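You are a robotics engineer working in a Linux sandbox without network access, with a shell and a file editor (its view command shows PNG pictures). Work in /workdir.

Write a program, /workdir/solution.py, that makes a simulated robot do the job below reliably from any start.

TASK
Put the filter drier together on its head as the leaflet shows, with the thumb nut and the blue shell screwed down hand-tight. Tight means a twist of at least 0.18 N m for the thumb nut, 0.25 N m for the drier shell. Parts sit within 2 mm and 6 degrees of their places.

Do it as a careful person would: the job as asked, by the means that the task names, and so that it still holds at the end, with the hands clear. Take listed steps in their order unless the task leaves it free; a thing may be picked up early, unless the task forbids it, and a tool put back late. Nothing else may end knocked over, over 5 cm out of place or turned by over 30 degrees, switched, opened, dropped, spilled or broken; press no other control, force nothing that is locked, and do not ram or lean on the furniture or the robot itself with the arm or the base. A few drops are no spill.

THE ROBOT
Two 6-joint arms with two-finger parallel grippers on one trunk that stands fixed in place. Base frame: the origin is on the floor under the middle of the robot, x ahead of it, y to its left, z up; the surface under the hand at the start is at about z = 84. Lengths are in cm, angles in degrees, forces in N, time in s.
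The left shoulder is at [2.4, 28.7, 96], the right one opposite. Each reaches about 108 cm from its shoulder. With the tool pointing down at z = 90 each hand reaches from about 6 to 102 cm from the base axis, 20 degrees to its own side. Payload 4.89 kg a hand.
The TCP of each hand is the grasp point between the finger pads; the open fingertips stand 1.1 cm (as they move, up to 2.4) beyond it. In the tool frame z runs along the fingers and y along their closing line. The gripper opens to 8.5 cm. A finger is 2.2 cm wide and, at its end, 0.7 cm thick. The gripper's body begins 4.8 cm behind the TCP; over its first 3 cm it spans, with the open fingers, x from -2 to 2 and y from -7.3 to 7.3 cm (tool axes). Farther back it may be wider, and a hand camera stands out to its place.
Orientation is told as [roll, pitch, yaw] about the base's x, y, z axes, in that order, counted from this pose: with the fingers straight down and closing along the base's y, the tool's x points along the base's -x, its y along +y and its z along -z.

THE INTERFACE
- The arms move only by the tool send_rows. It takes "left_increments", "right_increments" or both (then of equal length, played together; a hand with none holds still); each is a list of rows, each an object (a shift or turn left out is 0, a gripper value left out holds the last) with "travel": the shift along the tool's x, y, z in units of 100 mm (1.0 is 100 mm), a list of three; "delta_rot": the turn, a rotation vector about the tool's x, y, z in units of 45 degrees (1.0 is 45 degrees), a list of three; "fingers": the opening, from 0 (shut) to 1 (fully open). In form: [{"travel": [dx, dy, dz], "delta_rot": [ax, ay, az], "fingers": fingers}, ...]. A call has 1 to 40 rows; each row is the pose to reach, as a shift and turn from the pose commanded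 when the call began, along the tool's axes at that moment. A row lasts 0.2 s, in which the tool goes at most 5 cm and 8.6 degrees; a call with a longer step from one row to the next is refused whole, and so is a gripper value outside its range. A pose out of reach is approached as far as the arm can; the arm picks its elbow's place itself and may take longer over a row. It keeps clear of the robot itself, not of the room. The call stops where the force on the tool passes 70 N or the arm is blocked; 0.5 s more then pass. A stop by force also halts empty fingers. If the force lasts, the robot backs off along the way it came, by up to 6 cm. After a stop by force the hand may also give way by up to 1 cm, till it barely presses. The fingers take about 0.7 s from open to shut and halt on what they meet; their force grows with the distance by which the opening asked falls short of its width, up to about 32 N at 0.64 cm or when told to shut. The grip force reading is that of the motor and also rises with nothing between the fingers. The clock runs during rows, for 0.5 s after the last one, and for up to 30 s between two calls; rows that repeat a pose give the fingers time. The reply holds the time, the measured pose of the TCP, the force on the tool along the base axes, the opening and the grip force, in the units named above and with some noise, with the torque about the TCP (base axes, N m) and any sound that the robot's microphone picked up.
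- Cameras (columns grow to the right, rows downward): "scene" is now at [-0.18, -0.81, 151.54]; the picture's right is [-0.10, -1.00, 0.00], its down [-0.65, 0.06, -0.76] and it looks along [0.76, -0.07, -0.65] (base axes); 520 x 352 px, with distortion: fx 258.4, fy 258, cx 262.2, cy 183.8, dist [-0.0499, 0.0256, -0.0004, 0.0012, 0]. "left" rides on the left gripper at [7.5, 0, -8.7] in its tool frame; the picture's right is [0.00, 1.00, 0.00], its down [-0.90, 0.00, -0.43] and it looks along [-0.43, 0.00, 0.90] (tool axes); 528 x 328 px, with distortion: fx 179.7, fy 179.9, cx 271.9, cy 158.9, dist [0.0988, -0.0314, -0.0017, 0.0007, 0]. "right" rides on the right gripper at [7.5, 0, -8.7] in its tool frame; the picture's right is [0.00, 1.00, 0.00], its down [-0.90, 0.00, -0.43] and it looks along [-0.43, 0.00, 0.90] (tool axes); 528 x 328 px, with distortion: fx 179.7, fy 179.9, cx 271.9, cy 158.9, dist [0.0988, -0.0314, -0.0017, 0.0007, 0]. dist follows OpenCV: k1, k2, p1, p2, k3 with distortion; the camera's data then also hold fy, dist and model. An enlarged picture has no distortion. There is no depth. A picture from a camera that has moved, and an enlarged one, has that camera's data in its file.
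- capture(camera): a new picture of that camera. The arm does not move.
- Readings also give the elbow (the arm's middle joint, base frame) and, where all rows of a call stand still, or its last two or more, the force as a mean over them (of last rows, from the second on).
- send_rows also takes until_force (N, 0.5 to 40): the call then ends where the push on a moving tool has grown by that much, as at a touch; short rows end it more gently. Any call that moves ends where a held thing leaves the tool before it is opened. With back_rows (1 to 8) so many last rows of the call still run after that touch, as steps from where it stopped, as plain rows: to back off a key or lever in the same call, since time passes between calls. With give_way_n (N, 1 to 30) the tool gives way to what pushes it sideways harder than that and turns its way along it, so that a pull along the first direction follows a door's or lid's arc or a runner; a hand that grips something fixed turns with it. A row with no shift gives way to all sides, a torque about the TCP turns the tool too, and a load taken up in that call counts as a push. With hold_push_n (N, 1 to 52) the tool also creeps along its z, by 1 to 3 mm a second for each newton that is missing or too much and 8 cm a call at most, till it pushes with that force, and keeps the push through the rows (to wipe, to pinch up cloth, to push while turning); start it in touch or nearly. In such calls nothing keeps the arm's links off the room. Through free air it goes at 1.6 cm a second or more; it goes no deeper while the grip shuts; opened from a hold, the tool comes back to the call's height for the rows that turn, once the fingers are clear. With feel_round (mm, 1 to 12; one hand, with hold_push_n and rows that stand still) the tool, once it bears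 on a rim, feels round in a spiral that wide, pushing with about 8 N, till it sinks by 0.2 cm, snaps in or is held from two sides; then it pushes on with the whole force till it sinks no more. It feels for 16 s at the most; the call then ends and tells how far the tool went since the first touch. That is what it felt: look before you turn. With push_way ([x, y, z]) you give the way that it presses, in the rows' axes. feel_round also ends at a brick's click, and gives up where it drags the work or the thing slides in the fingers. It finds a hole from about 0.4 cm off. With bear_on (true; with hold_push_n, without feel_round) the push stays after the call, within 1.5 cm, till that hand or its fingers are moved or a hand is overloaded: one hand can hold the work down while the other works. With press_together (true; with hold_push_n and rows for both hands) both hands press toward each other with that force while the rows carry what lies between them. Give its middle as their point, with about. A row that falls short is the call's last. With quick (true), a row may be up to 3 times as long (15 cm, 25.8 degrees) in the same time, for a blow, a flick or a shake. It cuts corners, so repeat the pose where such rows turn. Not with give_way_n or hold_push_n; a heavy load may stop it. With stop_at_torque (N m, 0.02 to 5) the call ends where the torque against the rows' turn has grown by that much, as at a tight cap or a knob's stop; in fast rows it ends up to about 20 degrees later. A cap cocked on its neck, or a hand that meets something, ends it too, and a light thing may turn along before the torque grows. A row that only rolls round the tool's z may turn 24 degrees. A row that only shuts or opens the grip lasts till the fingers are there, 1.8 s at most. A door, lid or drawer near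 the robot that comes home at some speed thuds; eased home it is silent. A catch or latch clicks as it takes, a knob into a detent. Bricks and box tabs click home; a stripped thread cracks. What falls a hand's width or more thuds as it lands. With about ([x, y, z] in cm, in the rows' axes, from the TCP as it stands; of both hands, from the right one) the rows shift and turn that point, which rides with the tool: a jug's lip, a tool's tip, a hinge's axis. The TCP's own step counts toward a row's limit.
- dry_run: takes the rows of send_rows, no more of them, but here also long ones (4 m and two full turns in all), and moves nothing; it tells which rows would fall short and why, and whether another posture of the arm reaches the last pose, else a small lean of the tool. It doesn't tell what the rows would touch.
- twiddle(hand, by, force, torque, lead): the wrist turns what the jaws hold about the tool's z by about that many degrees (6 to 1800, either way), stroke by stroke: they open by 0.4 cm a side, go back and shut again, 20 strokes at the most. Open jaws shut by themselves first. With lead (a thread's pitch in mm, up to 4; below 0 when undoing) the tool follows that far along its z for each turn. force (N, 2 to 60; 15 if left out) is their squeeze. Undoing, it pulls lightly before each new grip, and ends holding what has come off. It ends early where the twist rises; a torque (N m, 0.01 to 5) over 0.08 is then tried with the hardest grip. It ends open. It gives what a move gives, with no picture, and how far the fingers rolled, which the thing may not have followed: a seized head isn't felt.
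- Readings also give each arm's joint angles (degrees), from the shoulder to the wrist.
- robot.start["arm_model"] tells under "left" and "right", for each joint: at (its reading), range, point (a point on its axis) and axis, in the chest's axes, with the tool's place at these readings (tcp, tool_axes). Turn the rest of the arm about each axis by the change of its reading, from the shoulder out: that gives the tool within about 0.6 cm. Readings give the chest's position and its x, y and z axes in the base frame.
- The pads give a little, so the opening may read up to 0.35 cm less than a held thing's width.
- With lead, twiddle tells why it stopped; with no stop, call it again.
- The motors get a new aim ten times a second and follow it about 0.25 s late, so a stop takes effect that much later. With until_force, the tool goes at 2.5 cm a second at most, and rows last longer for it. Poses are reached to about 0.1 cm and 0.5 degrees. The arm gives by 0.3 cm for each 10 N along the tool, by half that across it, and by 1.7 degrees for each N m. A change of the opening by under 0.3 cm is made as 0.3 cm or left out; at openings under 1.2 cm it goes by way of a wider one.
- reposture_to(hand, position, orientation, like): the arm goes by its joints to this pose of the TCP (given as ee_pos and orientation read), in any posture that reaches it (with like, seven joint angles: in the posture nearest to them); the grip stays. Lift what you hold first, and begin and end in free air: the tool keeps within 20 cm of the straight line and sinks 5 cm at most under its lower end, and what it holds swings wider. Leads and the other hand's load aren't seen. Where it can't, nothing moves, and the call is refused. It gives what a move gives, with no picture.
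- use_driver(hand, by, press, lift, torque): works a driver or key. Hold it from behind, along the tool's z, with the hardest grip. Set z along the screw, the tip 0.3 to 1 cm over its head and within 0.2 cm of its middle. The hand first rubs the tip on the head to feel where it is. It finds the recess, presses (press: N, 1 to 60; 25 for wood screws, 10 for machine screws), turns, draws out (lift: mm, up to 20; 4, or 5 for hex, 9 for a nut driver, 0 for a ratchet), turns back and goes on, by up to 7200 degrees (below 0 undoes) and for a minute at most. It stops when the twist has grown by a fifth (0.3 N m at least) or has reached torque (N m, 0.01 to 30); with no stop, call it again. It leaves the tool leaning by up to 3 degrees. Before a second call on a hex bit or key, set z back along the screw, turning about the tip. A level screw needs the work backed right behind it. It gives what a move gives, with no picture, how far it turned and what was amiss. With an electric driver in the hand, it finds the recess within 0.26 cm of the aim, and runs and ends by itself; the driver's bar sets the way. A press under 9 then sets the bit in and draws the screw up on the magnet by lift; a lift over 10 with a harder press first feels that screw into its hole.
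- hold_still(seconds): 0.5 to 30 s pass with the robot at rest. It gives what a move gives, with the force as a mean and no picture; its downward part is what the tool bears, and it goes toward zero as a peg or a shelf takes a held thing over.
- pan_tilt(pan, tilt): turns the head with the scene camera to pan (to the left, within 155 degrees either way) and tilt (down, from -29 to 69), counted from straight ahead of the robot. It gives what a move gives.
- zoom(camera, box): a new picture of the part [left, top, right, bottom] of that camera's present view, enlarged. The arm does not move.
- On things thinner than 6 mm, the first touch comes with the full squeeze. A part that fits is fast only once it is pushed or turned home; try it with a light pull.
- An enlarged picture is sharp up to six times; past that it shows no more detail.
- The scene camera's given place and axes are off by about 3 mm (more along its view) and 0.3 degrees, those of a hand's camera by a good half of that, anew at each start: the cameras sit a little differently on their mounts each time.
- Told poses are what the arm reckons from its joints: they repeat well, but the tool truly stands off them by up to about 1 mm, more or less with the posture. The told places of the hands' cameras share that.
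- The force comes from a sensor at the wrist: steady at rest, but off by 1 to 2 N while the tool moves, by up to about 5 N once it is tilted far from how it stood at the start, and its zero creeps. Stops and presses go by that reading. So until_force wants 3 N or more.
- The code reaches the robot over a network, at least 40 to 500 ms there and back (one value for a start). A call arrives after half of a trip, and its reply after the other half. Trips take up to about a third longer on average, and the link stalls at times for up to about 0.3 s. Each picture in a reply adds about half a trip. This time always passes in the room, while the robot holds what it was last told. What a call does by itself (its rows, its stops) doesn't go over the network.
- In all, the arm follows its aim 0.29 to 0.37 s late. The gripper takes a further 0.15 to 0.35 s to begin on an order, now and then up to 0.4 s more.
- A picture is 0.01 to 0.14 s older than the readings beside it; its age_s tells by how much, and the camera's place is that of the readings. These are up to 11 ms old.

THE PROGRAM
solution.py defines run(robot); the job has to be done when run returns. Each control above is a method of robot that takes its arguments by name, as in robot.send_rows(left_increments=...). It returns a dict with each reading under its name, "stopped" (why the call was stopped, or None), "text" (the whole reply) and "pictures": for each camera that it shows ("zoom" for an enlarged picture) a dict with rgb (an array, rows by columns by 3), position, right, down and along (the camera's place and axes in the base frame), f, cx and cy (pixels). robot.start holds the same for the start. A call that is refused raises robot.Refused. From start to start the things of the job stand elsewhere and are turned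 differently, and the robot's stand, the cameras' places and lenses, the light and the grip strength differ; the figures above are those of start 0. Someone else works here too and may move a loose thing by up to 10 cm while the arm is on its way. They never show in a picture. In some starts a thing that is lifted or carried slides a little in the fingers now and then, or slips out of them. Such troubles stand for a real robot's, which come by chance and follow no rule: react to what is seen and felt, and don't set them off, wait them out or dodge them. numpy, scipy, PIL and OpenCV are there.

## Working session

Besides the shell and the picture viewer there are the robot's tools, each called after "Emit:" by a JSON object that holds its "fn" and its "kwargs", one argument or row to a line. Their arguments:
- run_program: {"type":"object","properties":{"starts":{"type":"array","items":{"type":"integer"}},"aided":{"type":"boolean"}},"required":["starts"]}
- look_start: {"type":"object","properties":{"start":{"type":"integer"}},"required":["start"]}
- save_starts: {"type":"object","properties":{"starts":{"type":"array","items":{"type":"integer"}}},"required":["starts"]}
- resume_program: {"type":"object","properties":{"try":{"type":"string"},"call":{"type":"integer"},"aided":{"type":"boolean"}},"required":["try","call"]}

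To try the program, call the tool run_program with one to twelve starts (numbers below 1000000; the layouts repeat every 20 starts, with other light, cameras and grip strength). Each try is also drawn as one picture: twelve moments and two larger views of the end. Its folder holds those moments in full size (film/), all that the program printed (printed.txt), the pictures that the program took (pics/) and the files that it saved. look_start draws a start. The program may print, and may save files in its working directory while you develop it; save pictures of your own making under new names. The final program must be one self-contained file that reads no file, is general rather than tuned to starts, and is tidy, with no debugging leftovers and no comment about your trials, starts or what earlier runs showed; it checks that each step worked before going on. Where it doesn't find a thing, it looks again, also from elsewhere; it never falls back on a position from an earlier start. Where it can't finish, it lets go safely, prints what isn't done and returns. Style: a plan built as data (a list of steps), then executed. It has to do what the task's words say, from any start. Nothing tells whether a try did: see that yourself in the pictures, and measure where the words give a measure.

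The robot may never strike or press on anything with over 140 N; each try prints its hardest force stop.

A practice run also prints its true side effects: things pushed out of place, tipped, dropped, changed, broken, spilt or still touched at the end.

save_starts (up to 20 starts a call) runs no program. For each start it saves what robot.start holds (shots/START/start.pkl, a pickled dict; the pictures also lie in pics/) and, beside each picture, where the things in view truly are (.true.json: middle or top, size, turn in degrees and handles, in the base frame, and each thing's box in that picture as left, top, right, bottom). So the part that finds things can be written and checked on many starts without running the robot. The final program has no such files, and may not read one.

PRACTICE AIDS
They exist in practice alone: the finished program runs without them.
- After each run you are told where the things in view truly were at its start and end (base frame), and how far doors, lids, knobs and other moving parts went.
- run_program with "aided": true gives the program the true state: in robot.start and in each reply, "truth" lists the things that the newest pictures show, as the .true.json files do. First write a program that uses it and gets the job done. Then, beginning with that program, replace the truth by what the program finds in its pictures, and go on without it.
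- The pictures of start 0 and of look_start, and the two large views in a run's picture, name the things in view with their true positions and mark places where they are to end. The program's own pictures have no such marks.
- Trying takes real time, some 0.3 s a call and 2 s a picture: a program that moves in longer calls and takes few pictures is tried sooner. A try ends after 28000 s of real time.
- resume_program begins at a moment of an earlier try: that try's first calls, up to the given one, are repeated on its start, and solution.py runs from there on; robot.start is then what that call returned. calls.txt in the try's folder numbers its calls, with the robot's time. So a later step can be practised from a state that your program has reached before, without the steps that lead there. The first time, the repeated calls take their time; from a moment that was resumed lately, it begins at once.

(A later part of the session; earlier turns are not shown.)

```bash
cd /workdir && cat src/d3_find.py src/e_plan.py
```

```text
# ---------------------------------------------------------------- finding things

def see_ports(view, head):
    """Which of the boss's holes a picture shows whole, and their pixels."""
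    head = locate(Sight(view, HEAD), head, freedom((0.8, 0.8, 0.15), (0, 0, 2)))
    sight = Sight(view, PORT, beads(at_height(head.centre, BOSS_TOP), at_height(head.centre, ROD_TOP), 0.45))
    seen = {}
    for index, port in enumerate(PORTS @ turn(UP, bearing(head.axis)).T):
        spot = fit(sight, Spot(PORT, head.centre + port, head.axis), freedom((0.1, 0.1, 0)), 0.12)
        if spot.score > 0.8 and sight.unblocked(sight.trace(spot.centre, spot.axis)[0]).all():
            seen[index] = view.project(spot.centre + (BOSS_TOP - BENCH) * UP)
    return seen


def solve_mount(views, head):
    """The correction of a hand camera's mount, and the head's middle, on which its pictures agree; or None."""
    sightings = [(view, seen) for view in views if len(seen := see_ports(view, head)) >= 3]
    if len(sightings) < 3:
        return None

    def misses(x):
        ports = at_height(head.centre[:2] + x[6:8], BOSS_TOP) + PORTS @ turn(UP, bearing(head.axis) + x[8]).T
        pixels = [(view.remounted(x[:6]).project(ports[list(seen)]) - list(seen.values())).ravel()
                  for view, seen in sightings]
        return np.concatenate(pixels + [x[:6] / 0.2])
    result = least_squares(misses, np.zeros(9), loss="soft_l1")
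    return (result.x[:6], head.centre + np.r_[result.x[6:8], 0]) if np.median(abs(result.fun)) < 1.5 else None


def disc(radius):
    return cv2.getStructuringElement(cv2.MORPH_ELLIPSE, (2 * int(radius) + 1,) * 2)


def resting_ways(part, fallen):
    """(height of the middle, axis) for the ways in which a thing rests as it is laid out, or after a fall."""
    if part in (HEAD, STAND):
        return [(BENCH, axis) for axis in heading(np.arange(-90, 90, 10))]
    if part is RING and not fallen:
        return [(RAIL_TOP + RING_CORD, UP)]
    if part is RING:
        axes = [UP] + [turn(pivot, tilt) @ UP for pivot in heading(np.arange(0, 360, 20)) for tilt in range(18, 91, 18)]
        return [(BENCH + RING.depth(axis), axis) for axis in axes]
    standing = [(BENCH + part.height / 2, UP)]
    lying = [(BENCH + part.radius, axis) for axis in heading(np.arange(0, 360 if part in ONE_WAY_UP else 180, 10))]
    if part is SHELL:
        return standing + [(standing[0][0], -UP)] if fallen else lying
    return lying + [(standing[0][0], -UP)] * (part is NUT) if fallen else standing


def on_bench(spot, shift, spin=8):
    """The freedom of a thing that rests as the spot says."""
    return freedom((shift, shift, 0.03), (0, 0, spin * spot.lying))


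def seat_freedom(part):
    return freedom((0.15, 0.15, 0.5), (7, 7, 0)) if part is RING else freedom((0.1, 0.1, 0.5), (0.7, 0.7, 0))


def search(sight, middle, half, fallen=False):
    """Fits of a thing's outline at the most promising places within a rectangle of the bench."""
    view, part = sight.view, sight.part
    by_colour = part in (HEAD, STAND, SHELL)
    step, rate = (0.8, sight.cover) if by_colour else (0.4, partial(sight.match, blur=0.2))
    signs = cv2.blur(sight.key, (9, 9)) > 0.6 if by_colour else sight.field(2.0)[..., 2] > (2 * FAINT_EDGE) ** 2
    near = cv2.dilate(signs.astype(np.float32), np.ones((int(1.5 * part.radius * view.scale(middle)),) * 2))
    if part is RING:
        near = cv2.dilate(near, disc(view.scale(middle)))
    cells, centres, axes = slab(middle, 0, half, step), [], []
    for z, axis in resting_ways(part, fallen):
        places = cells + (z - BENCH) * UP
        pixels = view.project(places)
        centres.append(places[view.shows(pixels) & (view.sample(pixels, near) > 0.5)])
        axes.append(np.broadcast_to(axis, centres[-1].shape))
    centres, axes = np.vstack(centres), np.vstack(axes)
    found = []
    for k in best_guesses(rate, centres, axes, 2.5 * step, 8):
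        guess = Spot(part, centres[k], axes[k])
        leaning = part is RING and guess.axis[2] < 1
        spread = freedom((0.3, 0.3, 0.5), (6, 6, 6)) if leaning else on_bench(guess, 0.7 * step, 5)
        spot = locate(sight, guess, spread, 400)
        if part in (STAND, SHELL):
            spot.score = np.sqrt(max(spot.score, 0) * sight.cover(spot.centre, spot.axis))
        found.append(spot)
    return found


def trace_ring(sights, near):
    """Finds the ring within a few centimetres of a point, lying any way at all."""
    maps = [cv2.distanceTransform((sight.key < 0.5).astype(np.uint8), cv2.DIST_L2, 5) / sight.view.scale(near)
            for sight in sights]

    def greenness(centres, axes):
        cords = ring_outline(centres, axes, sights[0].view.place, COARSE)[0].reshape(len(centres), -1, 3)
        return sum(np.mean(1 / (1 + (View.sample(sight.view.project(cords), distance) / 0.6) ** 2), -1)
                   for sight, distance in zip(sights, maps))
    draws = qmc.Halton(5, scramble=False).random(80000)
    centres = near + 8 * (draws[:, :3] - 0.5)
    axes = heading(360 * draws[:, 3]) * np.sqrt(1 - draws[:, 4:] ** 2) + draws[:, 4:] * UP
    return max((locate(sights, Spot(RING, centres[k], axes[k]), freedom((0.4, 0.4, 0.4), (9, 9, 9)))
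                for k in best_guesses(greenness, centres, axes, 1.0, 4)), key=score_of)


def foot_signs(sight, spot):
    """Above 0 where the near end is the foot: it has an inner circle, and the shell is darker within that."""
    spot = locate(sight, spot, freedom((0.4, 0.4, 0.1), (0, 0, 3 * spot.lying)))
    end, view = spot.centre - spot.axis * spot.part.height / 2, sight.view
    _, pixels, normals, _ = sight.trace(spot.centre, spot.axis)
    aligned, strength = sight.response(pixels[-len(FINE):], normals[-len(FINE):], 1.0)
    signs = np.mean(aligned / (strength + FAINT_EDGE ** 2))
    if spot.part is SHELL:
        rim, within = (view.sample(view.project(end + radius * spokes(spot.axis, 48)), view.rgb)[:, 2] + 5
                       for radius in (SHELL.bore + 0.2, SHELL.bore - 0.35))
        signs += np.median(np.log(rim / within)) - 0.9
    else:
        signs = 2 * signs - 0.36
    return signs * np.clip(unit(end - view.place) @ spot.axis / 0.35, 0, 1)


def find_clutter(view, head, kit):
    """Points through all that may stand on the bench besides the kit (a list of point sets)."""
    logs = np.log(blurred(view.rgb, 0.7) + 12)
    scale, near = view.scale(head), view.project(slab(head, 0, (18, 24), 1.0))
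    warm, light = logs[..., 0] - logs[..., 2], logs.mean(-1)
    dark = light < np.median(view.sample(near, light)) - 0.5
    wood = ~dark & (warm > 0.6 * np.median(view.sample(near, warm)))
    known = np.zeros(wood.shape, np.uint8)
    for points in kit:
        cv2.fillConvexPoly(known, cv2.convexHull(view.project(points).astype(np.int32)), 1)
    known = cv2.dilate(known, disc(1.3 * scale)) > 0
    marked = (dark | (Sight(view, HEAD).field(1.0)[..., 2] > 0.1)) & ~known
    other = ~wood & ~known & (cv2.dilate(marked.astype(np.uint8), disc(3.5 * scale)) > 0)
    other = cv2.morphologyEx(other.astype(np.float32), cv2.MORPH_OPEN, disc(1))
    other = cv2.morphologyEx(other, cv2.MORPH_CLOSE, disc(2.5 * scale))

    cells = slab(head + [8, 0, 0], 0, (42, 66), 1.5)
    pixels = view.project(cells)
    bare = cv2.erode(wood.astype(np.float32), disc(1.5 * scale))
    top = cv2.convexHull(cells[view.shows(pixels) & (view.sample(pixels, bare) > 0.5), :2].astype(np.float32))
    cells = cells[[cv2.pointPolygonTest(top, cell, False) >= 0 for cell in cells[:, :2].tolist()]]
    columns = cells[:, None] + np.arange(0.5, 31, 1.5)[:, None] * UP
    return columns[np.logical_and.accumulate(view.sample(view.project(columns), other) > 0.5, axis=1)]


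# ---------------------------------------------------------------- grasps and paths

RING_LEAN = 28.0        # the tool leans out over the ring's wall, to stay off the rod
RING_DEPTH = 0.65       # how far the fingertips reach past its cord, where there is room
SLACKS = ((1.9, 0.0), (0.8, 1.5))   # room between the open jaws and a part, and what so little of it costs
HOVER = 6.0             # a grasp is begun from so far back
ABOVE_ROD = 2.0         # a part is carried in with its foot so far over the rod
CLUTTER_MARGIN = 1.0


class Room:
    """What is known of the bench."""

    def __init__(self):
        self.spots = {}
        self.clutter = np.zeros((0, 3))     # everything that is not of the kit

    @property
    def head(self):
        return self.spots[HEAD].centre

    def seat(self, part, z=None):
        return Spot(part, at_height(self.head, part.rest if z is None else z), UP)

    def on_head(self, spot):
        offset = spot.centre - self.seat(spot.part).centre
        return norm(offset[:2]) < (0.35 if spot.part is RING else 1.0) and abs(offset[2]) < 1.3 and not spot.lying

    def sits(self, spot):
        """Whether a part on the head has gone down as far as it goes without screwing."""
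        part = spot.part
        top = spot.centre[2] + part.depth(spot.axis)
        return self.on_head(spot) and top < part.rest + part.height / 2 + (0.7 if part is SHELL else 0.45)

    def ring_rest(self):
        return Spot(RING, at_height(self.spots[STAND].centre, RAIL_TOP + RING_CORD), UP)

    def on_stand(self, spot):
        return STAND in self.spots and spot.resembles(self.ring_rest(), 1.4)

    def obstacles(self, *without):
        points = [spot.surface() for part, spot in self.spots.items() if part not in without]
        return Obstacles(np.vstack(points + [np.zeros((0, 3))]), self.clutter)

    def blockers(self, without):
        spheres = [spot.spheres() for part, spot in self.spots.items() if part is not without]
        return np.vstack(spheres + [np.zeros((0, 4))])


class Obstacles:
    def __init__(self, kit, clutter):
        self.kit, self.clutter = cKDTree(kit), cKDTree(clutter)

    def gaps(self, spheres):
        """The least distances from the spheres to the bench, the kit and the clutter."""
        centres, radii = spheres[:, :3], spheres[:, 3]
        distances = [tree.query(centres, distance_upper_bound=15)[0] for tree in (self.kit, self.clutter)]
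        return np.min([centres[:, 2] - BENCH, distances[0], distances[1] - CLUTTER_MARGIN] - radii, axis=1)

    def gap(self, spheres, bench=True):
        return self.gaps(spheres)[0 if bench else 1:].min()

    def cost(self, arm, pose, opening, fingers=True):
        """What speaks against standing at a pose: infinite where it can't be done."""
        q = arm.linkage.solve(pose)
        if q is None:
            return np.inf
        links, body = arm.linkage.chain(q)[1], placed(pose, gripper_spheres(opening))
        forearm = links[:10]
        own = np.min(norm(body[:, None, :3] - forearm[:, :3], axis=-1) - body[:, 3:] - forearm[:, 3])
        gaps = np.minimum(np.minimum(self.gaps(body), self.gaps(links) - 1.0), own - 1.0)
        if fingers:
            tips = self.gaps(placed(pose, finger_spheres(opening)))
            gaps = np.minimum(gaps, np.r_[9.0 if tips[0] > -0.05 else 0.0, tips[1:]])
        if min(gaps[:2]) < 0.05 or gaps[2] < -2.5:     # the clutter's bulk is only roughly known
            return np.inf
        return arm.linkage.strain(q) + 4 * max(1 - gaps.min() / 2.0, 0) ** 2


@dataclass
class Grasp:
    pose: Pose
    opening: float      # of the jaws on the way in
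    cost: float
    spot: Spot

    @property
    def held(self):
        return self.spot.into(self.pose)

    def unlike(self, other):
        """Zero for the same hold on a part, growing with the difference."""
        return (norm(self.pose.R - other.pose.R) + abs(self.opening - other.opening) / 10
                + norm(self.pose.p - self.spot.centre - other.pose.p + other.spot.centre) / 5)


def lowest_corner(opening, tilt):
    """How far the fingers reach down under the TCP."""
    return fingertip(opening) * np.cos(np.radians(tilt)) + 1.1 * abs(np.sin(np.radians(tilt)))


def by_the_cord(side, flip, lean, depth, radius=2.58, pitch=0.0):
    """From the ring's middle: the pose with the fingertips `depth` past its cord."""
    R = turn(heading(side + 90), lean) @ tool_axes(side + 90 + flip, pitch)
    return Pose(radius * heading(side) - (fingertip(0.6) - depth) * R[:, 2], R)


def ring_holds(spot, room):
    """By the wall, with the ends of the fingers; on the stand, where it juts out over the rails."""
    if room.on_stand(spot):
        stand = room.spots[STAND]
        for side, skew, flip in product(bearing(stand.axis) + np.array([-90, 90]), (-15, 0, 15), (0, 180)):
            jut = heading(side) @ (spot.centre - stand.centre)
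            yield by_the_cord(side + skew, flip, RING_LEAN, RING_DEPTH), 1.3, abs(skew) / 30 + 1.5 * max(0.2 - jut, 0)
        return
    ways = [*product((RING_DEPTH, 0.45), (52, 40, RING_LEAN, 14, 0, -20), (0, -40, 40)), (RING_CORD, 0, 0)]
    for side, flip, (depth, lean, pitch) in product(range(0, 360, 30), (0, 180), ways):
        cost = 6 * (RING_DEPTH - depth) + abs(lean - RING_LEAN) / 40 + abs(pitch) / 25
        yield by_the_cord(side, flip, lean, depth, 2.69 - abs(lean) / 250, pitch), 1.4, cost


def standing_holds(part):
    for yaw, tilt, (slack, cost) in product(range(0, 360, 15), (0, 15, 30, 45, -20, -45), SLACKS):
        R = tool_axes(yaw, tilt)
        if part.height > 3:
            p = (part.height / 2 - 1.4) * UP - (fingertip(part.width) - 1.3) * R[:, 2]
        else:
            p = at_height(-(fingertip(part.width) - 1.1 * abs(np.tan(np.radians(tilt)))) * R[:, 2],
                          0.2 - part.height / 2 + lowest_corner(part.width, tilt))
        yield Pose(p, R), part.width + slack, cost + abs(tilt) / 30


def lying_holds(part, level):
    """Best slanted toward the end that is to go down, so that the part can be stood up."""
    for flip, slant, share, (slack, cost) in product((0, 180), (45, 35, 25, 12, 0, -20, -40),
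                                                     (0.16, 0.32, 0.0, -0.16, -0.32), SLACKS):
        R = tool_axes(bearing(level) + flip, -slant if flip else slant)
        height = max(lowest_corner(part.width, slant) + 0.3 - part.radius, 0.4)
        p = share * part.height * level - R[:, 2] * height / np.cos(np.radians(slant))
        yield Pose(p, R), part.width + slack, cost + (45 - slant) / 30 + flip / 180 + 4 * abs(share - 0.16)


def meets_gripper(held):
    """Whether a part in the jaws would touch anything but the fingers."""
    spheres, part = gripper_spheres(held.part.width), held.part
    along = (spheres[:, :3] - held.centre) @ held.axis
    radial = norm(spheres[:, :3] - held.centre - along[:, None] * held.axis, axis=1)
    outside = np.maximum([abs(along) - part.height / 2, radial - part.radius], 0)
    return np.any(norm(outside, axis=0) < spheres[:, 3] - 0.05)


def grasps(spot, room):
    """The holds are laid out for a part that rests square, and then tipped with it."""
    part = spot.part
    for end in [spot, spot.flipped()] if spot.lying and part not in ONE_WAY_UP else [spot]:
        square = np.sign(end.axis[2]) * UP
        if part is RING:
            square, holds = UP, ring_holds(end, room)
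        elif spot.lying:
            square = unit(end.axis * [1, 1, 0])
            holds = lying_holds(part, square)
        else:
            holds = standing_holds(part)
        tip = swing(square, end.axis)
        for pose, opening, cost in holds:
            grasp = Grasp(Pose(spot.centre + tip @ pose.p, tip @ pose.R), opening, cost, end)
            if not meets_gripper(grasp.held):
                yield grasp


def carrying(held, target, spin):
    """The tool's pose that brings the held part to the target, spun about the target's axis."""
    R = turn(target.axis, spin) @ swing(held.axis, target.axis)
    return Pose(target.centre - R @ held.centre, R)


def release_height(held):
    """How far down the rod a part can be taken before the rod would meet the palm."""
    if held.part is RING:
        return BOSS_TOP + 0.55
    if angle_between(held.axis, -UP) > 27:
        return held.part.rest
    return max(held.part.rest, ROD_TOP + 0.4 - PALM - held.centre[2])


def staging_height(part):
    return ROD_TOP + ABOVE_ROD + part.height / 2


def release_opening(part):
    return 1.3 if part is RING else min(part.width + (2.2 if part is SHELL else 1.2), FULL_OPENING)


def best_berth(arm, held, target, rise, obstacles, fingers=False):
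    """The cost and pose of the best way to lower the held part by `rise` onto the target."""
    best = np.inf, None
    for spin in range(0, 360, 15):
        pose, opening = carrying(held, target, spin), release_opening(held.part)
        cost = obstacles.cost(arm, pose.shifted(rise * UP), held.part.width, fingers=False)
        if cost < best[0]:
            cost += obstacles.cost(arm, pose, opening, fingers)
        if cost < best[0]:
            cost += obstacles.cost(arm, pose.backed(HOVER), opening, fingers=False)
            cost += abs(arm.linkage.solve(pose)[5]) / 300 if cost < np.inf else 0
        if cost < best[0]:
            best = cost, pose
    return best


def berth_on_head(arm, held, room, obstacles):
    z = release_height(held)
    return best_berth(arm, held, room.seat(held.part, z), staging_height(held.part) - z, obstacles)


def places_to_put_down(part, room, obstacles):
    """The ring goes on its stand, other parts on free bench; upright comes first."""
    if part is RING and STAND in room.spots:
        return [room.ring_rest()]
    cells = sorted(slab(room.head - [4, 0, 0], 0, (10, 20), 4.0), key=lambda cell: (
        norm(cell - room.head) / 8 - min(obstacles.gap(np.r_[cell + 2 * UP, 0][None], bench=False), 10)))
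    ways = [(BENCH + part.height / 2, UP)] + [(BENCH + part.radius, axis) for axis in heading(np.arange(0, 360, 90))]
    return [Spot(part, at_height(cell, z), axis) for (z, axis), cell in product(ways, cells[:3])]


def berth_on_bench(arm, held, room, obstacles):
    for rank, place in enumerate(places_to_put_down(held.part, room, obstacles)):
        place.centre = place.centre + 0.6 * UP
        cost, pose = best_berth(arm, held, place, 4.0, obstacles, fingers=True)
        if pose is not None:
            return cost + rank, pose
    return np.inf, None


def reachable_grasps(arms, spot, room, failed):
    """(cost, arm, grasp), the cheapest first. Grasps like those that have failed come late."""
    options, obstacles = [], room.obstacles(spot.part, room.on_stand(spot) and STAND)
    for arm, grasp in product(arms, grasps(spot, room)):
        cost = grasp.cost + obstacles.cost(arm, grasp.pose, grasp.opening)
        cost += 3 * sum(grasp.spot.resembles(old.spot, 1.5) and grasp.unlike(old) < 0.8 for old in failed)
        for pose in (grasp.pose.backed(HOVER), grasp.pose.shifted(4 * UP)):
            if cost < np.inf:
                cost += obstacles.cost(arm, pose, grasp.opening) / 2
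        if cost < np.inf:
            options.append((cost + abs(arm.linkage.solve(grasp.pose)[5]) / 300, arm, grasp))
    return sorted(options, key=lambda option: option[0])


def choose_grasp(options, berth):
    """The cheapest of the grasps, counting in how the part can then be put down."""
    known, best = {}, (np.inf, None, None)
    for cost, arm, grasp in options:
        if cost >= best[0]:
            break
        key = arm.side, *np.round(grasp.held.axis, 1), *np.round(grasp.held.centre / 2)
        if key not in known:
            known[key] = berth(arm, grasp.held)[0]
        if cost + known[key] < best[0]:
            best = cost + known[key], arm, grasp
    return best[1:]


def ease(share):
    share = np.clip(share, 0, 1)
    return share * share * (3 - 2 * share)


def route(arm, goal, obstacles):
    """Poses from where the arm is to the goal, by its joints, lifted as far as things in the way ask."""
    first, last = arm.joints, arm.linkage.solve(goal, margin=0)
    if last is None:
        raise Setback(f"a pose is out of the {arm.side} arm's reach")
    hand = hand_spheres(arm.opening)
    if arm.held:
        hand = np.vstack([hand, np.insert(arm.held.surface(1.2), 3, 0.2, axis=1)])
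    share = np.linspace(0, 1, 61)[:, None]
    best = -np.inf, None
    for lift in (0, 3, 6, 10, 15, 22):
        joints = (first + (last - first) * (ease((share - 0.15) / 0.7) if lift else share)
                  - lift * ease(np.minimum(share, 1 - share) / 0.25) * [0, 1, 0, 1, 0, 0])
        poses, links = zip(*map(arm.linkage.chain, joints))
        gaps = np.array([obstacles.gap(np.vstack([placed(p, hand), s])) for p, s in zip(poses, links)])
        places = np.array([pose.p for pose in poses])
        wanted = np.minimum(2.5, np.minimum(gaps[0] + 0.3 * norm(places - places[0], axis=1),
                                            gaps[-1] + 0.3 * norm(places - places[-1], axis=1)))
        spare = np.min(gaps - wanted)
        if spare > best[0]:
            best = spare, joints, poses
        if spare > -0.2:
            break
    _, joints, poses = best
    pace = 3.0 if arm.held else 4.2
    steps = [max(norm(b.p - a.p) / pace, norm(rotation_vector(a.R.T @ b.R)) / 7.0, 1e-6)
             for a, b in zip(poses, poses[1:])]
    length = np.r_[0, np.cumsum(steps)]
    count = int(length[-1]) + 4
    speed = np.minimum(np.minimum(np.arange(count), np.arange(count)[::-1]) + 1, 3)
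    marks = length[-1] * np.cumsum(speed)[:-1] / speed.sum()
    joints = np.array([np.interp(marks, length, q) for q in joints.T]).T
    return [arm.linkage.chain(q)[0] for q in joints] + [goal, goal]
```

```bash
cd /workdir && cat src/f1_move.py src/f2_look.py
```

```text
# ---------------------------------------------------------------- moving

TOUCH = 4.0             # N
PARKED = np.array([36.0, -50.0, 120.0])     # the right hand, up and aside, where it hides nothing


class Mover:
    """The two arms over the bench."""

    def __init__(self, robot):
        self.robot = robot
        self.arms = [Arm(robot, "left"), Arm(robot, "right")]
        self.room = Room()

    def travel(self, arm, goal):
        for other in self.arms:
            if other is not arm:
                self.park(other)
        self.drive(arm, goal)

    def drive(self, arm, goal):
        stopped = arm.play(route(arm, goal, self.room.obstacles()))
        self.check_hold(arm)
        if stopped:
            raise Setback(f"the {arm.side} arm was stopped on its way: {stopped}")

    def park(self, arm):
        goal = Pose(PARKED * arm.linkage.mirror, FINGERS_DOWN)
        if norm(arm.pose.p - goal.p) > 2:
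            self.drive(arm, goal)

    def park_both(self):
        for arm in self.arms:
            self.park(arm)

    def lift(self, arm, height):
        arm.line(arm.aim.shifted(height * UP), 1.0)
        self.check_hold(arm)

    @staticmethod
    def check_hold(arm):
        if arm.held and not arm.holds(arm.held.part):
            part, arm.held = arm.held.part, None
            raise Setback(f"the {part.name} slipped out of the fingers")


# ---------------------------------------------------------------- looking

SURE = {STAND: 0.5, SHELL: 0.58, CORE: 0.6, RING: 0.6, STRAINER: 0.7, NUT: 0.72}    # in the order of search
SEEN = 0.45             # a fit under this is not believed
LOOKOUTS = [(-4, 0), (-8, 20), (-8, -20), (10, 16), (10, -16), (-16, 0)]    # from the head


class Watcher(Mover):
    """Finds things with the head's camera and measures them with those on the hands."""

    def __init__(self, robot):
        super().__init__(robot)
        self.scene = Camera(robot)
        self.cameras = {arm: Camera(robot, arm) for arm in self.arms}
        self.rods = {}          # where each arm, by its own reckoning, finds the rod
        self.fitted = set()
        self.disturbed = set()  # parts that may lie any way up
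        self.doubts = []        # sightings that came to nothing

    # ------------------------------------------------------------ the head

    def look_for_head(self, middle, half):
        way = middle - self.scene.last.place
        self.robot.pan_tilt(pan=bearing(way), tilt=min(90 - angle_between(unit(way), -UP), 68))
        self.scene.capture()
        sight = Sight(self.scene.panorama(slab(middle, 0, half, 4.0)), HEAD)
        return max((spot for spot in search(sight, middle, half) if spot.score > SEEN), key=score_of, default=None)

    def find_head(self):
        self.park_both()
        for pan in (0, 35, -35):
            head = self.look_for_head(at_height(70 * heading(pan), BENCH), (26, 30))
            head = head and self.look_for_head(head.centre, (10, 14))
            if head:
                self.room.spots[HEAD] = head
                return
        raise Setback("the head is not in sight")

    def calibration_poses(self, arm):
        """Poses over the head that differ as much as they can."""
        obstacles = self.room.obstacles()
        poses = [Pose(at_height(self.room.head, ROD_TOP + 4.5), tool_axes(yaw, tilt))
                 for yaw, tilt in product(range(0, 360, 30), (0, 30, -25))]
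        poses = [pose for pose in poses if obstacles.cost(arm, pose, FULL_OPENING) < 1.0]
        chosen = sorted(poses, key=lambda pose: (round(pose.R[2, 2], 2), -abs(arm.linkage.solve(pose)[5])))[:1]
        while len(chosen) < min(5, len(poses)):
            chosen.append(max(poses, key=lambda pose: min(
                norm(pose.R - other.R) + norm(pose.R[:, 2] - other.R[:, 2]) for other in chosen)))
        return sorted(chosen, key=lambda pose: arm.linkage.solve(pose)[5])

    def calibrate(self):
        """Each hand looks at the holes in the head from several sides; the scene camera is then set by that."""
        head = self.room.spots[HEAD]
        for arm, camera in self.cameras.items():
            camera.mount, views = np.zeros(6), []
            for pose in self.calibration_poses(arm):
                self.travel(arm, pose)
                views.append(camera.close_up(Spot(PORT, at_height(head.centre, BOSS_TOP), UP), 4.0))
            if solved := solve_mount(views, head):
                camera.mount, self.rods[arm] = solved
        if not self.rods:
            raise Setback("the holes in the head are not seen clearly")
        shift = np.mean(list(self.rods.values()), 0) - head.centre
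        self.scene.mount[:3] += shift @ self.scene.last.axes
        for spot in self.room.spots.values():
            spot.centre = spot.centre + shift

    # ------------------------------------------------------------ the loose parts

    def go_and_look(self, spot, distance, preference):
        """Brings a hand's camera to face the near end of a thing; `preference` rates the line of sight."""
        obstacles, screens = self.room.obstacles(), self.room.obstacles(spot.part)
        best = np.inf, None, None
        for arm, yaw, tilt in product(self.rods or self.arms, range(0, 360, 20), (0, 18, 36)):
            R, seat = tool_axes(yaw, tilt), self.cameras[arm].seat
            look = R @ seat.R[:, 2]
            end = spot.centre - np.sign(look @ spot.axis) * spot.part.height / 2 * spot.axis
            pose = Pose(end - distance * look - R @ seat.p, R)
            cost = preference(look) + norm(pose.p - arm.pose.p) / 60 + norm(pose.R - arm.pose.R) / 5
            if cost < best[0]:
                cost += obstacles.cost(arm, pose, FULL_OPENING)
                cost += 3 * (screens.gap(beads(end - distance * look, end - 3 * look, 1.0)) < 0)
            if cost < best[0]:
                best = cost, arm, pose
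        _, arm, pose = best
        if arm is None:
            raise Setback(f"no hand gets a view of the {spot.part.name}")
        self.travel(arm, pose)
        if arm.opening < FULL_OPENING - 0.5:
            arm.grip(FULL_OPENING)
        return arm

    def blockers(self, arm, part):
        return np.vstack([self.room.blockers(part), placed(arm.pose, hand_spheres(arm.opening))])

    def sight(self, arm, spot, margin):
        return Sight(self.cameras[arm].close_up(spot, margin), spot.part, self.blockers(arm, spot.part))

    def sight_from(self, spot, margin, preference):
        return self.sight(self.go_and_look(spot, 21, preference), spot, margin)

    def overviews(self):
        """Pictures of the bench with what they cover: by the scene camera, then by a hand from place to place."""
        middle, half = self.room.head, (26, 40)
        yield self.scene.panorama(slab(middle, 0, half, 4.0)), self.room.blockers, middle, half
        for offset in LOOKOUTS:
            middle, half = self.room.head + [*offset, 0], (16, 16)
            arm = self.go_and_look(Spot(HEAD, middle, UP), 38, lambda look: 5 * look[2])
            yield self.cameras[arm].panorama(slab(middle, 0, half, 4.0), 10), partial(self.blockers, arm), middle, half

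    def unlikelihood(self, spot, obstacles):
        """What speaks against a sighting: an earlier failure, or a place where the thing cannot well be."""
        room, part = self.room, spot.part
        against = 0.25 * sum(spot.resembles(old, 2.0) for old in self.doubts)
        against += max(norm(spot.centre - room.head) - 32, 0) / 60
        if room.on_head(spot) or part is STAND:
            return against
        if part is RING:
            over_stand = STAND not in room.spots or norm((spot.centre - room.spots[STAND].centre)[:2]) < 3.0
            return against + 0.15 * (over_stand != (spot.centre[2] > RAIL_TOP))
        reach = 0.3 * part.height * spot.axis
        return against + 0.25 * (obstacles.gap(beads(spot.centre - reach, spot.centre + reach, 0.3 * part.radius),
                                               bench=False) < 0)

    def pick_out(self, sight, middle, half):
        """The likeliest place of a thing in a picture."""
        part, obstacles = sight.part, self.room.obstacles(sight.part)
        found = search(sight, middle, half)
        if part in self.disturbed:
            found += search(sight, middle, half, fallen=True)
            found.append(locate(sight, self.room.seat(part), seat_freedom(part)))
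        for spot in found:
            spot.score -= self.unlikelihood(spot, obstacles)
        return max(found, key=score_of, default=Spot(part, middle, UP))

    def survey(self, *wanted):
        """Brings the map up to date, looking from further places until the wanted things are surely seen."""
        self.park_both()
        room, plain, best = self.room, self.scene.capture(), {}
        sought = [part for part in SURE if part not in self.fitted and (part is not STAND or part not in room.spots)]
        for view, blockers, middle, half in self.overviews():
            for part in sought:
                spot = self.pick_out(Sight(view, part, blockers(part)), middle, half)
                if spot.score > best.get(part, 0.3 if part in wanted else SURE[part]):
                    room.spots[part], best[part] = spot, spot.score
            sought = [part for part in sought if part in wanted and best.get(part, 0) < SURE[part]]
            if not sought or not len(room.clutter):
                room.clutter = find_clutter(plain, room.head, [spot.surface() for spot in room.spots.values()])
            if not sought:
                return

    def find(self, part):
        self.room.spots.pop(part, None)
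        self.survey(part)
        if part not in self.room.spots:
            raise Setback(f"the {part.name} is nowhere to be seen")
        return self.room.spots[part]

    def confirm(self, guess, spot):
        """Enters a close measurement in the map, or else doubts the sighting that led to it."""
        if spot.score < SEEN or spot.centre[2] - spot.part.depth(spot.axis) < BENCH - 0.6:
            self.doubts.append(guess)
            raise Setback(f"the {spot.part.name} is not where it was seen")
        self.room.spots[spot.part] = spot
        return spot

    def look_at(self, arm, spot):
        """Measures a part that rests as the spot says, from where the hand stands."""
        return self.confirm(spot, locate(self.sight(arm, spot, 2.5), spot, on_bench(spot, 1.0)))

    def measure_freely(self, spot):
        """Measures a part that may lean on something, from two sides."""
        sights = Sights([self.sight_from(spot, 3.5, lambda look: 2 * look[2])])
        sights.append(self.sight_from(spot, 3.5, lambda look: 5 * look @ sights[0].view.axes[:, 2]))
        square = locate(sights, spot, on_bench(spot, 1.2, 12))
        if spot.part is RING:
            free = trace_ring(sights, spot.centre)
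        else:
            free = locate(sights, square, freedom((1.0, 1.0, 0.8), (15, 15, 15)), 20000)
        return self.confirm(spot, free if free.score > square.score + 0.08 else square)

    def tell_ends(self, spot):
        """The spot with its axis from the part's foot to its top, told by looking at one end or both."""
        verdict, side = 0.0, 0.0
        for _ in range(2):
            sight = self.sight_from(spot, 2.0, lambda look: (
                4 * side * look @ spot.axis - 8 * min(abs(look @ spot.axis), 0.7)))
            side = np.sign(spot.axis @ (spot.centre - sight.view.place))
            verdict += side * foot_signs(sight, spot if side > 0 else spot.flipped())
            if abs(verdict) > 0.25:
                break
        return spot if verdict > 0 else spot.flipped()

    def look_in_hand(self, arm):
        """Measures how a rigid part lies in the jaws: as it was taken, unless it has plainly slid."""
        guess, R = arm.held.out_of(arm.pose), arm.pose.R
        if guess.part is RING:
            return
        sight = self.sight(arm, guess, 1.5)
        firm = fit(sight, guess, freedom((0.15, 0.05, 0.05), axes=R), 0.3)
        slid = locate(sight, guess, freedom((0.6, 0.06, 0.6), (0, 6, 0), R))
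        best = slid if slid.score > firm.score + 0.15 else firm
        if best.score > 0.3:
            arm.held = best.into(arm.pose)

    def inspect(self, part):
        """Measures a part that has been put on the head, from a second side if the first does not show it."""
        seat, sights = self.room.seat(part), Sights()
        for _ in range(2):
            sights.append(self.sight_from(seat, 1.5, lambda look: 3 * abs(look[2] + 0.72) + sum(
                3 * look @ sight.view.axes[:, 2] for sight in sights)))
            spot = locate(sights, seat, seat_freedom(part))
            if spot.score > SEEN:
                break
        return self.confirm(seat, spot)
```

```bash
cd /workdir && cat src/f3_job.py src/h_run.py; cat dev_log.py x_drop.py t_a.py dlog.py
```

```text
# ---------------------------------------------------------------- the job

# Twists to go for, in parts of the least that is tight; the lower ones are for fingers that slip.
TWISTS = (1.5, 1.2, 1.2, 1.1, 1.1, 1.1, 1.05, 1.05)


class Job(Watcher):
    def __init__(self, robot):
        super().__init__(robot)
        self.failed_grasps = []

    # ------------------------------------------------------------ taking

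    def plan_grasp(self, spot):
        """A hold that takes the part to the head; failing that, to a place where it can be taken anew."""
        options = reachable_grasps(self.rods, spot, self.room, self.failed_grasps)
        for berth in (berth_on_head, berth_on_bench):
            arm, grasp = choose_grasp(options, partial(berth, room=self.room, obstacles=self.room.obstacles(spot.part)))
            if arm:
                return arm, grasp
        raise Setback(f"no hand can take the {spot.part.name} where it lies")

    def hover(self, spot):
        """Brings a hand over a part and measures it from there. Returns the arm and its grasp."""
        for _ in range(3):
            arm, planned = self.plan_grasp(spot)
            arm.grip(planned.opening)
            self.travel(arm, planned.pose.backed(HOVER))
            spot = self.look_at(arm, spot)
            if spot.resembles(planned.spot, 0.8):
                return arm, min(grasps(spot, self.room), key=planned.unlike)
        raise Setback(f"the {spot.part.name} does not stay in one place")

    def pick_up(self, spot):
        """Takes a part and returns the arm that holds it."""
        part = spot.part
        arm, grasp = self.hover(spot)
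        arm.line(grasp.pose.backed(HOVER), 1.0)
        blocked = arm.line(grasp.pose.backed(0.6), 0.5, until_force=TOUCH)
        if not blocked:
            arm.settle(grasp.pose.backed(0.4), grasp.held.centre)
            arm.line(arm.aim.backed(-0.4), 0.15, until_force=TOUCH)
            arm.grip(0)
        if blocked or not arm.holds(part):
            self.failed_grasps.append(grasp)
            arm.grip(grasp.opening)
            arm.line(grasp.pose.backed(HOVER))
            raise Setback(f"the fingers did not get a hold on the {part.name}")
        arm.held = grasp.held
        del self.room.spots[part]
        round_rod = norm((spot.centre - self.room.head)[:2]) < part.radius
        self.lift(arm, staging_height(part) + 1.5 - spot.centre[2] if round_rod else 4.0)
        return arm

    # ------------------------------------------------------------ putting

    @staticmethod
    def held_height(arm):
        return arm.pose.point(arm.held.centre)[2]

    def over_rod(self, arm, z, near):
        """The pose, turned least from `near`, that has the held part's middle on the rod at height z."""
        R = swing(near.R @ arm.held.axis, UP) @ near.R
        return Pose(at_height(self.rods[arm], z) - R @ arm.held.centre, R)

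    def lower_to(self, arm, z, step, free):
        """Lowers the held part, yielding where the rod pushes it aside; `free` is the force read in the air."""
        for _ in range(4):
            drop = self.held_height(arm) - z
            stopped = drop > 0.1 and arm.line(arm.aim.shifted(-drop * UP), step, until_force=TOUCH + 1)
            self.check_hold(arm)
            if not stopped:
                return True
            arm.rest()
            aside = (arm.force - free) * [1, 1, 0]
            if norm(aside) < 1.5:
                break
            arm.line(arm.aim.shifted(min(0.025, 0.15 / norm(aside)) * aside))
        return False

    def sink(self, arm, end, free):
        """Takes the held part down the rod, slowly where it may meet something. True when it can be let go."""
        part = arm.held.part
        for z, step in ((max(ROD_TOP + part.height / 2 - 0.8, end), 0.15), (end + 1.0, 0.5), (end - 0.15, 0.15)):
            if not self.lower_to(arm, z, step, free):
                break
        return self.held_height(arm) < end + (1.5 if part in (STRAINER, CORE) else 0.3)

    def feel_in(self, arm, end, free):
        """Feels round for the way on, where the held part has come down on an edge."""
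        if arm.held.part is RING:
            return False
        before = self.held_height(arm)
        arm.play([arm.aim] * 3, hold_push_n=TOUCH + 1, feel_round=4, push_way=list(-UP @ arm.aim.R))
        self.check_hold(arm)
        if self.held_height(arm) < before - 0.2 and self.sink(arm, end, free):
            return True
        return arm.held.part is SHELL and self.held_height(arm) < end + 0.6

    def lower_onto_head(self, arm):
        part = arm.held.part
        self.look_in_hand(arm)
        _, berth = berth_on_head(arm, arm.held, self.room, self.room.obstacles())
        if berth is None:
            self.put_down(arm)
            raise Setback(f"the {part.name} was put down, to be taken anew")
        self.travel(arm, self.over_rod(arm, staging_height(part), berth))
        for _ in range(3):
            self.look_in_hand(arm)
            arm.settle(self.over_rod(arm, ROD_TOP + 0.4 + part.height / 2, arm.pose), arm.held.centre)
            self.check_hold(arm)
            end, free = release_height(arm.held), arm.force
            if self.sink(arm, end, free) or self.feel_in(arm, end, free):
                return self.let_go(arm)
            self.lift(arm, staging_height(part) - self.held_height(arm))
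        raise Setback(f"the {part.name} does not go over the rod")

    def let_go(self, arm):
        spot, arm.held = arm.held.out_of(arm.pose), None
        self.room.spots[spot.part] = spot
        arm.grip(release_opening(spot.part))
        arm.line(arm.aim.backed(HOVER), 1.0)

    def put_down(self, arm):
        _, berth = berth_on_bench(arm, arm.held, self.room, self.room.obstacles())
        if berth:
            self.travel(arm, berth.shifted(4 * UP))
        arm.line(arm.aim.shifted((BENCH - self.held_height(arm)) * UP), 0.25, until_force=TOUCH)
        self.check_hold(arm)
        self.let_go(arm)

    def press_ring(self, ring):
        """Pushes the ring's high side down with the shut fingertips."""
        obstacles, high, options = self.room.obstacles(RING), bearing(-ring.axis), []
        for arm, aside, flip in product(self.rods, range(-60, 61, 20), (0, 180)):
            pose = by_the_cord(high + aside, flip, RING_LEAN, 0.0, 3.2).shifted(at_height(self.rods[arm], RING.home))
            cost = abs(aside) / 20 + sum(obstacles.cost(arm, p, 0.0, fingers=False) for p in (pose, pose.backed(HOVER)))
            options.append((cost + norm(arm.pose.p - pose.p) / 60 + norm(arm.pose.R - pose.R) / 5, arm, pose))
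        cost, arm, pose = min(options, key=lambda option: option[0])
        if cost == np.inf:
            raise Setback("no hand reaches the ring's high side")
        above = pose.shifted(2.2 * UP)
        arm.grip(0)
        self.travel(arm, above.backed(HOVER))
        arm.settle(above)
        arm.line(arm.aim.shifted(-2.3 * UP), 0.15, until_force=2 * TOUCH)
        arm.line(above)
        arm.line(above.backed(HOVER))

    # ------------------------------------------------------------ the steps

    def put_on(self, part):
        spot = self.find(part)
        if part in self.disturbed:
            spot = self.measure_freely(spot)
        if not self.room.on_head(spot):
            self.disturbed.add(part)
            self.lower_onto_head(self.pick_up(self.tell_ends(spot) if part in ONE_WAY_UP else spot))
        spot = self.inspect(part)
        for _ in range(4 * (part is RING)):
            if self.room.sits(spot):
                break
            self.press_ring(spot)
            spot = self.inspect(part)
        if not self.room.sits(spot):
            raise Setback(f"the {part.name} does not sit down on the head")
        self.room.spots[part] = self.room.seat(part)
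        self.fitted.add(part)

    def upright_over_rod(self, z, opening):
        """The arm and pose best fit to work straight down on the rod's axis."""
        obstacles = self.room.obstacles()
        options = []
        for arm, yaw in product(self.rods, range(0, 360, 30)):
            pose = Pose(at_height(self.rods[arm], z), tool_axes(yaw))
            cost = obstacles.cost(arm, pose.backed(4.5), opening)
            if cost < np.inf:
                away = norm(arm.pose.p - pose.p) / 100
                options.append((cost + away + abs(arm.linkage.solve(pose.backed(4.5))[5]) / 200, arm, pose))
        if not options:
            raise Setback("no hand reaches straight down onto the head")
        return min(options, key=lambda option: option[0])[1:]

    def turn_home(self, arm, part):
        """Runs a part down its thread and tightens it. Returns the greatest twist felt."""
        left, twist = (self.room.spots[part].centre[2] - part.home + 0.15) * 3600 / part.pitch, 0.0
        while left > 20 and not twist:
            twist = arm.twiddle(TWISTS[0] * part.tight, by=min(left, 1800), lead=part.pitch)
            left -= max(arm.reply["fingers rolled"], 100)
        for share in TWISTS[1:]:
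            if twist < share * part.tight:
                twist = max(twist, arm.twiddle(share * part.tight, by=60, force=60, lead=part.pitch))
        return twist

    def screw_down(self, part):
        top = self.room.spots[part].centre[2] + part.height / 2
        z = top - (part.height - 0.25 if part is NUT else 3.3) + fingertip(part.width)
        arm, pose = self.upright_over_rod(z, release_opening(part))
        arm.grip(release_opening(part))
        self.travel(arm, pose.backed(4.5))
        arm.settle(pose.backed(3.8))
        if arm.line(arm.aim.backed(-3.8), 0.5, until_force=TOUCH):
            raise Setback(f"the fingers met something beside the {part.name}")
        arm.settle(pose)
        twist = self.turn_home(arm, part)
        arm.line(arm.aim.backed(4.5), 1.0)
        if self.inspect(part).centre[2] > part.home + 0.35:
            raise Setback(f"the {part.name} is not down on its seat")
        if twist < TWISTS[-1] * part.tight:
            raise Setback(f"the {part.name} does not come tight")
        self.room.spots[part] = self.room.seat(part, part.home)
        print(f"The {part.name} is down and has borne {twist:.2f} N m.")

    def recover(self):
        """Gets the hands out from among the things and empties them."""
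        for arm in self.arms:
            if arm.pose.p[2] < ROD_TOP + 6:
                self.lift(arm, 13 if norm((arm.pose.p - self.room.head)[:2]) < 6 else 5)
            if arm.held:
                self.put_down(arm)


# ---------------------------------------------------------------- the plan

@dataclass
class Step:
    title: str
    action: str
    arguments: tuple = ()
    attempts: int = 3


PLAN = [
    Step("find the head", "find_head"),
    Step("look the bench over", "survey", (STAND, *PARTS)),
    Step("measure the head with the hand cameras", "calibrate"),
    Step("put the sealing ring on", "put_on", (RING,), 10),
    Step("put the strainer on", "put_on", (STRAINER,), 10),
    Step("put the desiccant core on", "put_on", (CORE,), 10),
    Step("put the thumb nut on", "put_on", (NUT,), 10),
    Step("screw the thumb nut down", "screw_down", (NUT,)),
    Step("put the shell on", "put_on", (SHELL,), 10),
    Step("screw the shell down", "screw_down", (SHELL,)),
    Step("take the hands clear", "park_both"),
]
GIVING_UP = [
    Step("let go", "recover"),
    Step("take the hands clear", "park_both"),
]


def attempt(job, step):
    """Carries a step out, trying again after a setback. True when it is done."""
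    for tries in range(step.attempts):
        try:
            if tries:
                job.recover()
            getattr(job, step.action)(*step.arguments)
            return True
        except (Setback, job.robot.Refused) as setback:
            print(f"{step.title}: {setback}")
    return False


def run(robot):
    job = Job(robot)
    for index, step in enumerate(PLAN):
        if not attempt(job, step):
            for last in GIVING_UP:
                attempt(job, last)
            print("Not done: " + "; ".join(left.title for left in PLAN[index:]))
            return
    print("The filter drier is assembled and tight.")


# ======== development overlay: logs pictures, estimates and (if aided) the truth; the program itself does not use it
import pickle as _pickle, time as _time
_LOG=[];_TRUTH={};_JOB=[];_STACK=[]
_F=open('detail.txt','w')
def _p(*a): print(*a,file=_F,flush=True)
class _Spy:
    def __init__(s,robot): s._r=robot;s.start=robot.start;s.Refused=robot.Refused;s.n=0;s.time=0;s._t(robot.start)
    def _t(s,rep):
        t=rep.get('truth') or []
        t=t if isinstance(t,list) else t.get('things',[])
        s.fresh={x['name']:x for x in t};_TRUTH.update(s.fresh)
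    def __getattr__(s,k):
        def call(**kw):
            rep=getattr(s._r,k)(**kw);s.n+=1;s.time=rep.get('time',s.time)
            if rep.get('pictures') and 'camera' in kw:
                s._t(rep);j=_JOB[0]
                for name,p in rep['pictures'].items():
                    cam=j.scene if kw['camera']=='scene' else j.cameras[j.arms[kw['camera']=='right']]
                    _LOG.append(dict(n=s.n,tag='/'.join(_STACK),cam=kw['camera'],kind=k,png=cv2.imencode('.png',p['rgb'])[1],meta={a:b for a,b in p.items() if a!='rgb'},truth=dict(_TRUTH),fresh=list(s.fresh),mount=cam.mount.copy(),
                      spots={q.name:(x.centre,x.axis) for q,x in j.room.spots.items()},rods={a.side:r for a,r in j.rods.items()},
                      arms={a.side:(a.pose.p,a.pose.R,a.opening,a.held and (a.held.part.name,a.held.centre,a.held.axis)) for a in j.arms}))
            elif rep.get('stopped') or 'heard' in rep['text'] or 'feel_round' in kw or k=='twiddle':
                _p(f'      [{s.n} t={s.time:.0f}] {k}:',(rep.get('stopped') or '')[:400 if 'feel_round' in kw else 75],*[l[:250] for l in rep['text'].split('\n') if not l.startswith(('left','right','chest','head ','time','stopped'))])
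            return rep
        return call
def _short(x): return x.name.split()[-1] if isinstance(x,Part) else _short(x.part) if isinstance(x,(Spot,Sight)) else x.side[0] if isinstance(x,Arm) else ''
def _spot(x):
    if x is None: return 'None'
    t=_TRUTH.get(x.part.name);s=f'{x.centre} tilt {angle_between(x.axis,UP):.0f} az {bearing(x.axis):.0f} sc {x.score:.2f}'
    return s+(f' | err {x.centre-t["centre"]} tilt {t["tilt"]} yaw {t["yaw"]}' if t else '')
def _wrap(owner,name,show=None):
    f=getattr(owner,name)
    def g(s,*a,**k):
        _STACK.append(' '.join([name]+[x for x in map(_short,a) if x]));n0=s.robot.n
        try:
            r=f(s,*a,**k)
            if show: _p(f'{n0}-{s.robot.n} t={s.robot.time:.0f}',_STACK[-1]+':',show(s,r,*a))
            return r
        except Setback as e:
            if not hasattr(e,'said'): e.said=1;_p(f'{n0}-{s.robot.n} t={s.robot.time:.0f}',_STACK[-1],'!!',e)
            raise
        finally: _STACK.pop()
    setattr(owner,name,g)
_S=lambda s,r,*a:_spot(r)
for _n in ('look_for_head','look_at','measure_freely','tell_ends','inspect','find'): _wrap(Job,_n,_S)
_wrap(Job,'pick_out',lambda s,r,sight,*a:_spot(r) if r.score<SURE[r.part]+.03 or len(s.rods)==0 or r.part in s.disturbed else f'{r.score:.2f}')
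_wrap(Job,'calibrate',lambda s,r:f'{[(a.side,p,s.cameras[a].mount) for a,p in s.rods.items()]} scene {s.scene.mount[:3]}')
_wrap(Job,'look_in_hand',lambda s,r,arm:_spot(arm.held.out_of(arm.pose))+f' open {arm.opening}')
_wrap(Job,'plan_grasp',lambda s,r,*a:f'{r[0].side} tilt {angle_between(r[1].pose.R[:,2],-UP):.0f} cost {r[1].cost:.1f}')
_wrap(Job,'sink',lambda s,r,arm,end,free:f'{r} z {s.held_height(arm):.2f} end {end:.2f} xy {(arm.pose.point(arm.held.centre)-s.rods[arm])[:2]} F {arm.force-free} M {arm.moment}')
_wrap(Job,'feel_in',lambda s,r,arm,end,free:f'{r} z {s.held_height(arm):.2f} xy {(arm.pose.point(arm.held.centre)-s.rods[arm])[:2]}')
for _n in ('press_ring','put_down','put_on','screw_down','recover','pick_up'): _wrap(Job,_n,lambda s,r,*a:'done')
_wrap(Job,'survey')
_ms=foot_signs
def foot_signs(sight,shell):
    r=_ms(sight,shell);_p(f'   foot_signs az {bearing(shell.axis):.0f}: {r:.2f}');return r
_init=Job.__init__
def _init2(s,robot): _init(s,robot);_JOB[:]=[s]
Job.__init__=_init2
_run=run
def run(robot):
    np.set_printoptions(suppress=True,precision=2,linewidth=200);t0=_time.process_time();spy=_Spy(robot)
    try: (globals().get('_dev') or _run)(spy)
    except Exception:
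        import traceback;print(traceback.format_exc()[-900:])
    finally:
        _pickle.dump(dict(log=_LOG,head=_JOB[0].room.spots.get(HEAD) and _JOB[0].room.head),open('log.pkl','wb'));_p('calls',spy.n,'cpu',round(_time.process_time()-t0))

# dev experiment: lets every part fall once, somewhere on its way
_drive=Mover.drive;_dropped=set();_rng=None
def _drive2(self,arm,goal):
    global _rng
    _rng=_rng or np.random.default_rng(int(abs(self.robot.start['right_ee_pos'][0]*1000+self.robot.start['pictures']['scene']['position'][2]*777)))
    if arm.held and arm.held.part not in _dropped and arm.held.part.name.split()[-1] in _DROP:
        _dropped.add(arm.held.part);poses=route(arm,goal,self.room.obstacles());k=int(_rng.uniform(.1,.9)*len(poses))+1
        arm.play(poses[:k]);sp=arm.held.out_of(arm.pose);_p('== DROP',sp.part.name,sp.centre,sp.axis,'head',self.room.head)
        w=arm.held.part.width;arm.grip(min(w+.8,8.5));arm.grip(0)
    _drive(self,arm,goal)
Mover.drive=_drive2
_DROP=('ring','strainer','core','nut','shell')
from dlog import *
import glob,time
S=prog()
class R: pass
for run in ('023_start4','023_start7','023_start10'):
  d=load(run);t=d['log'][-1]['truth']['sealing ring'];L=[e for e in d['log'] if e['n']>64 and e['kind']=='zoom']
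  tiles=[]
  for e in L:
      if e['cam']!='scene': break
      tiles.append(setup(S,e)[0])
  _,_,room,bl=setup(S,L[0]);v=S.stitched(tiles);t0=time.time()
  found=S.search(S.Sight(v,S.RING,room.blockers(S.RING)),room.head,(26,40),True)
  print(run,t['centre'],t['tilt'],'time',round(time.time()-t0,1))
  for f in sorted(found,key=lambda f:-f.score)[:4]: print('   ',f.centre,f.axis,round(f.score,2))
  g=max(found,key=S.score_of);hs=[];seen=[]
  for e in L:
      v,pose,_,bl=setup(S,e)
      if e['cam']!='scene' and v.shows(v.project(g.centre),30) and not any(np.linalg.norm(v.place-p)<3 for p in seen): hs.append(S.Sight(v,S.RING,bl(S.RING)));seen.append(v.place)
  t0=time.time();f=S.trace_ring(S.Sights(hs[:2]),g.centre);print('  traced',len(hs),f.centre,f.axis,round(S.angle_between(f.axis,S.UP)),round(f.score,2),round(time.time()-t0,1))
  import pickle;rob=R();rob.start=pickle.load(open(f'shots/{run.split("start")[1]}/start.pkl','rb'));arms=[S.Arm(rob,s) for s in('left','right')]
  room.spots[S.RING]=f;t0=time.time();opts=S.reachable_grasps(arms,f,room,[]);print('  options',len(opts),round(time.time()-t0,1))
  for b in (S.berth_on_head,S.berth_on_bench):
      arm,gr=S.choose_grasp(opts,S.partial(b,room=room,obstacles=room.obstacles(S.RING)))
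      print('   ',b.__name__,arm and (arm.side,gr.cost,gr.pose.p-f.centre,gr.pose.R[:,2],gr.held.axis),round(time.time()-t0,1))
import pickle,cv2,numpy as np,glob
def load(run):
    d=pickle.load(open(f'/workdir/runs/{run}/log.pkl','rb'))
    for e in d['log']:
        e['pic']=dict(e['meta'],rgb=cv2.imdecode(e['png'],-1))
    return d
def mont(ims,out,cols=3,scale=1.0,labels=None):
    ims=[cv2.resize(np.clip(np.asarray(i),0,255).astype(np.uint8),None,fx=scale,fy=scale,interpolation=cv2.INTER_AREA if scale<1 else cv2.INTER_LINEAR) for i in ims]
    ims=[np.dstack([i]*3) if i.ndim==2 else i for i in ims]
    h=max(i.shape[0] for i in ims);w=max(i.shape[1] for i in ims);rows=-(-len(ims)//cols)
    M=np.zeros((rows*h,cols*w,3),np.uint8)
    for k,i in enumerate(ims):
        y,x=k//cols*h,k%cols*w;M[y:y+i.shape[0],x:x+i.shape[1]]=i
        if labels:
            cv2.putText(M,str(labels[k]),(x+3,y+13),0,.42,(0,0,0),3);cv2.putText(M,str(labels[k]),(x+3,y+13),0,.42,(255,255,0),1)
    cv2.imwrite('/workdir/v/'+out,M[...,::-1])
def prog():
    import types
    m=types.ModuleType('sol');import sys;sys.modules['sol']=m
    exec(compile(''.join(open(f).read() for f in sorted(glob.glob('/workdir/src/*.py'))),'sol','exec'),m.__dict__);return m
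def draw(sight,spot,gamma=.7,color=(255,0,255),im=None):
    im=(255*(sight.view.rgb/255)**gamma).astype(np.uint8).copy() if im is None else im
    pts,px,n,w=sight.trace(spot.centre,spot.axis);u=sight.unblocked(pts)
    for p,a,b in zip(px,w,u):
        if a>0 and np.all(abs(p)<5000): cv2.circle(im,tuple(int(round(v*16)) for v in p),20,color if b else (0,255,255),-1,cv2.LINE_AA,4)
    return im
RUNS=['012_start0']+[f'013_start{s}' for s in range(1,11)]
np.set_printoptions(suppress=True,precision=2,linewidth=170)
def setup(S,e):
    """view, arm pose, opening and a Room as they were at a logged picture"""
    v=S.View(e['pic']).remounted(e['mount']);r=S.Room()
    for p in S.PARTS+(S.HEAD,S.STAND):
        if p.name in e['spots']: r.spots[p]=S.Spot(p,*e['spots'][p.name])
    if e['cam']=='scene': return v,None,r,r.blockers
    p,R,op,held=e['arms'][e['cam']];pose=S.Pose(p,R)
    return v,pose,r,lambda part:np.vstack([r.blockers(part),S.placed(pose,S.hand_spheres(op))])
```

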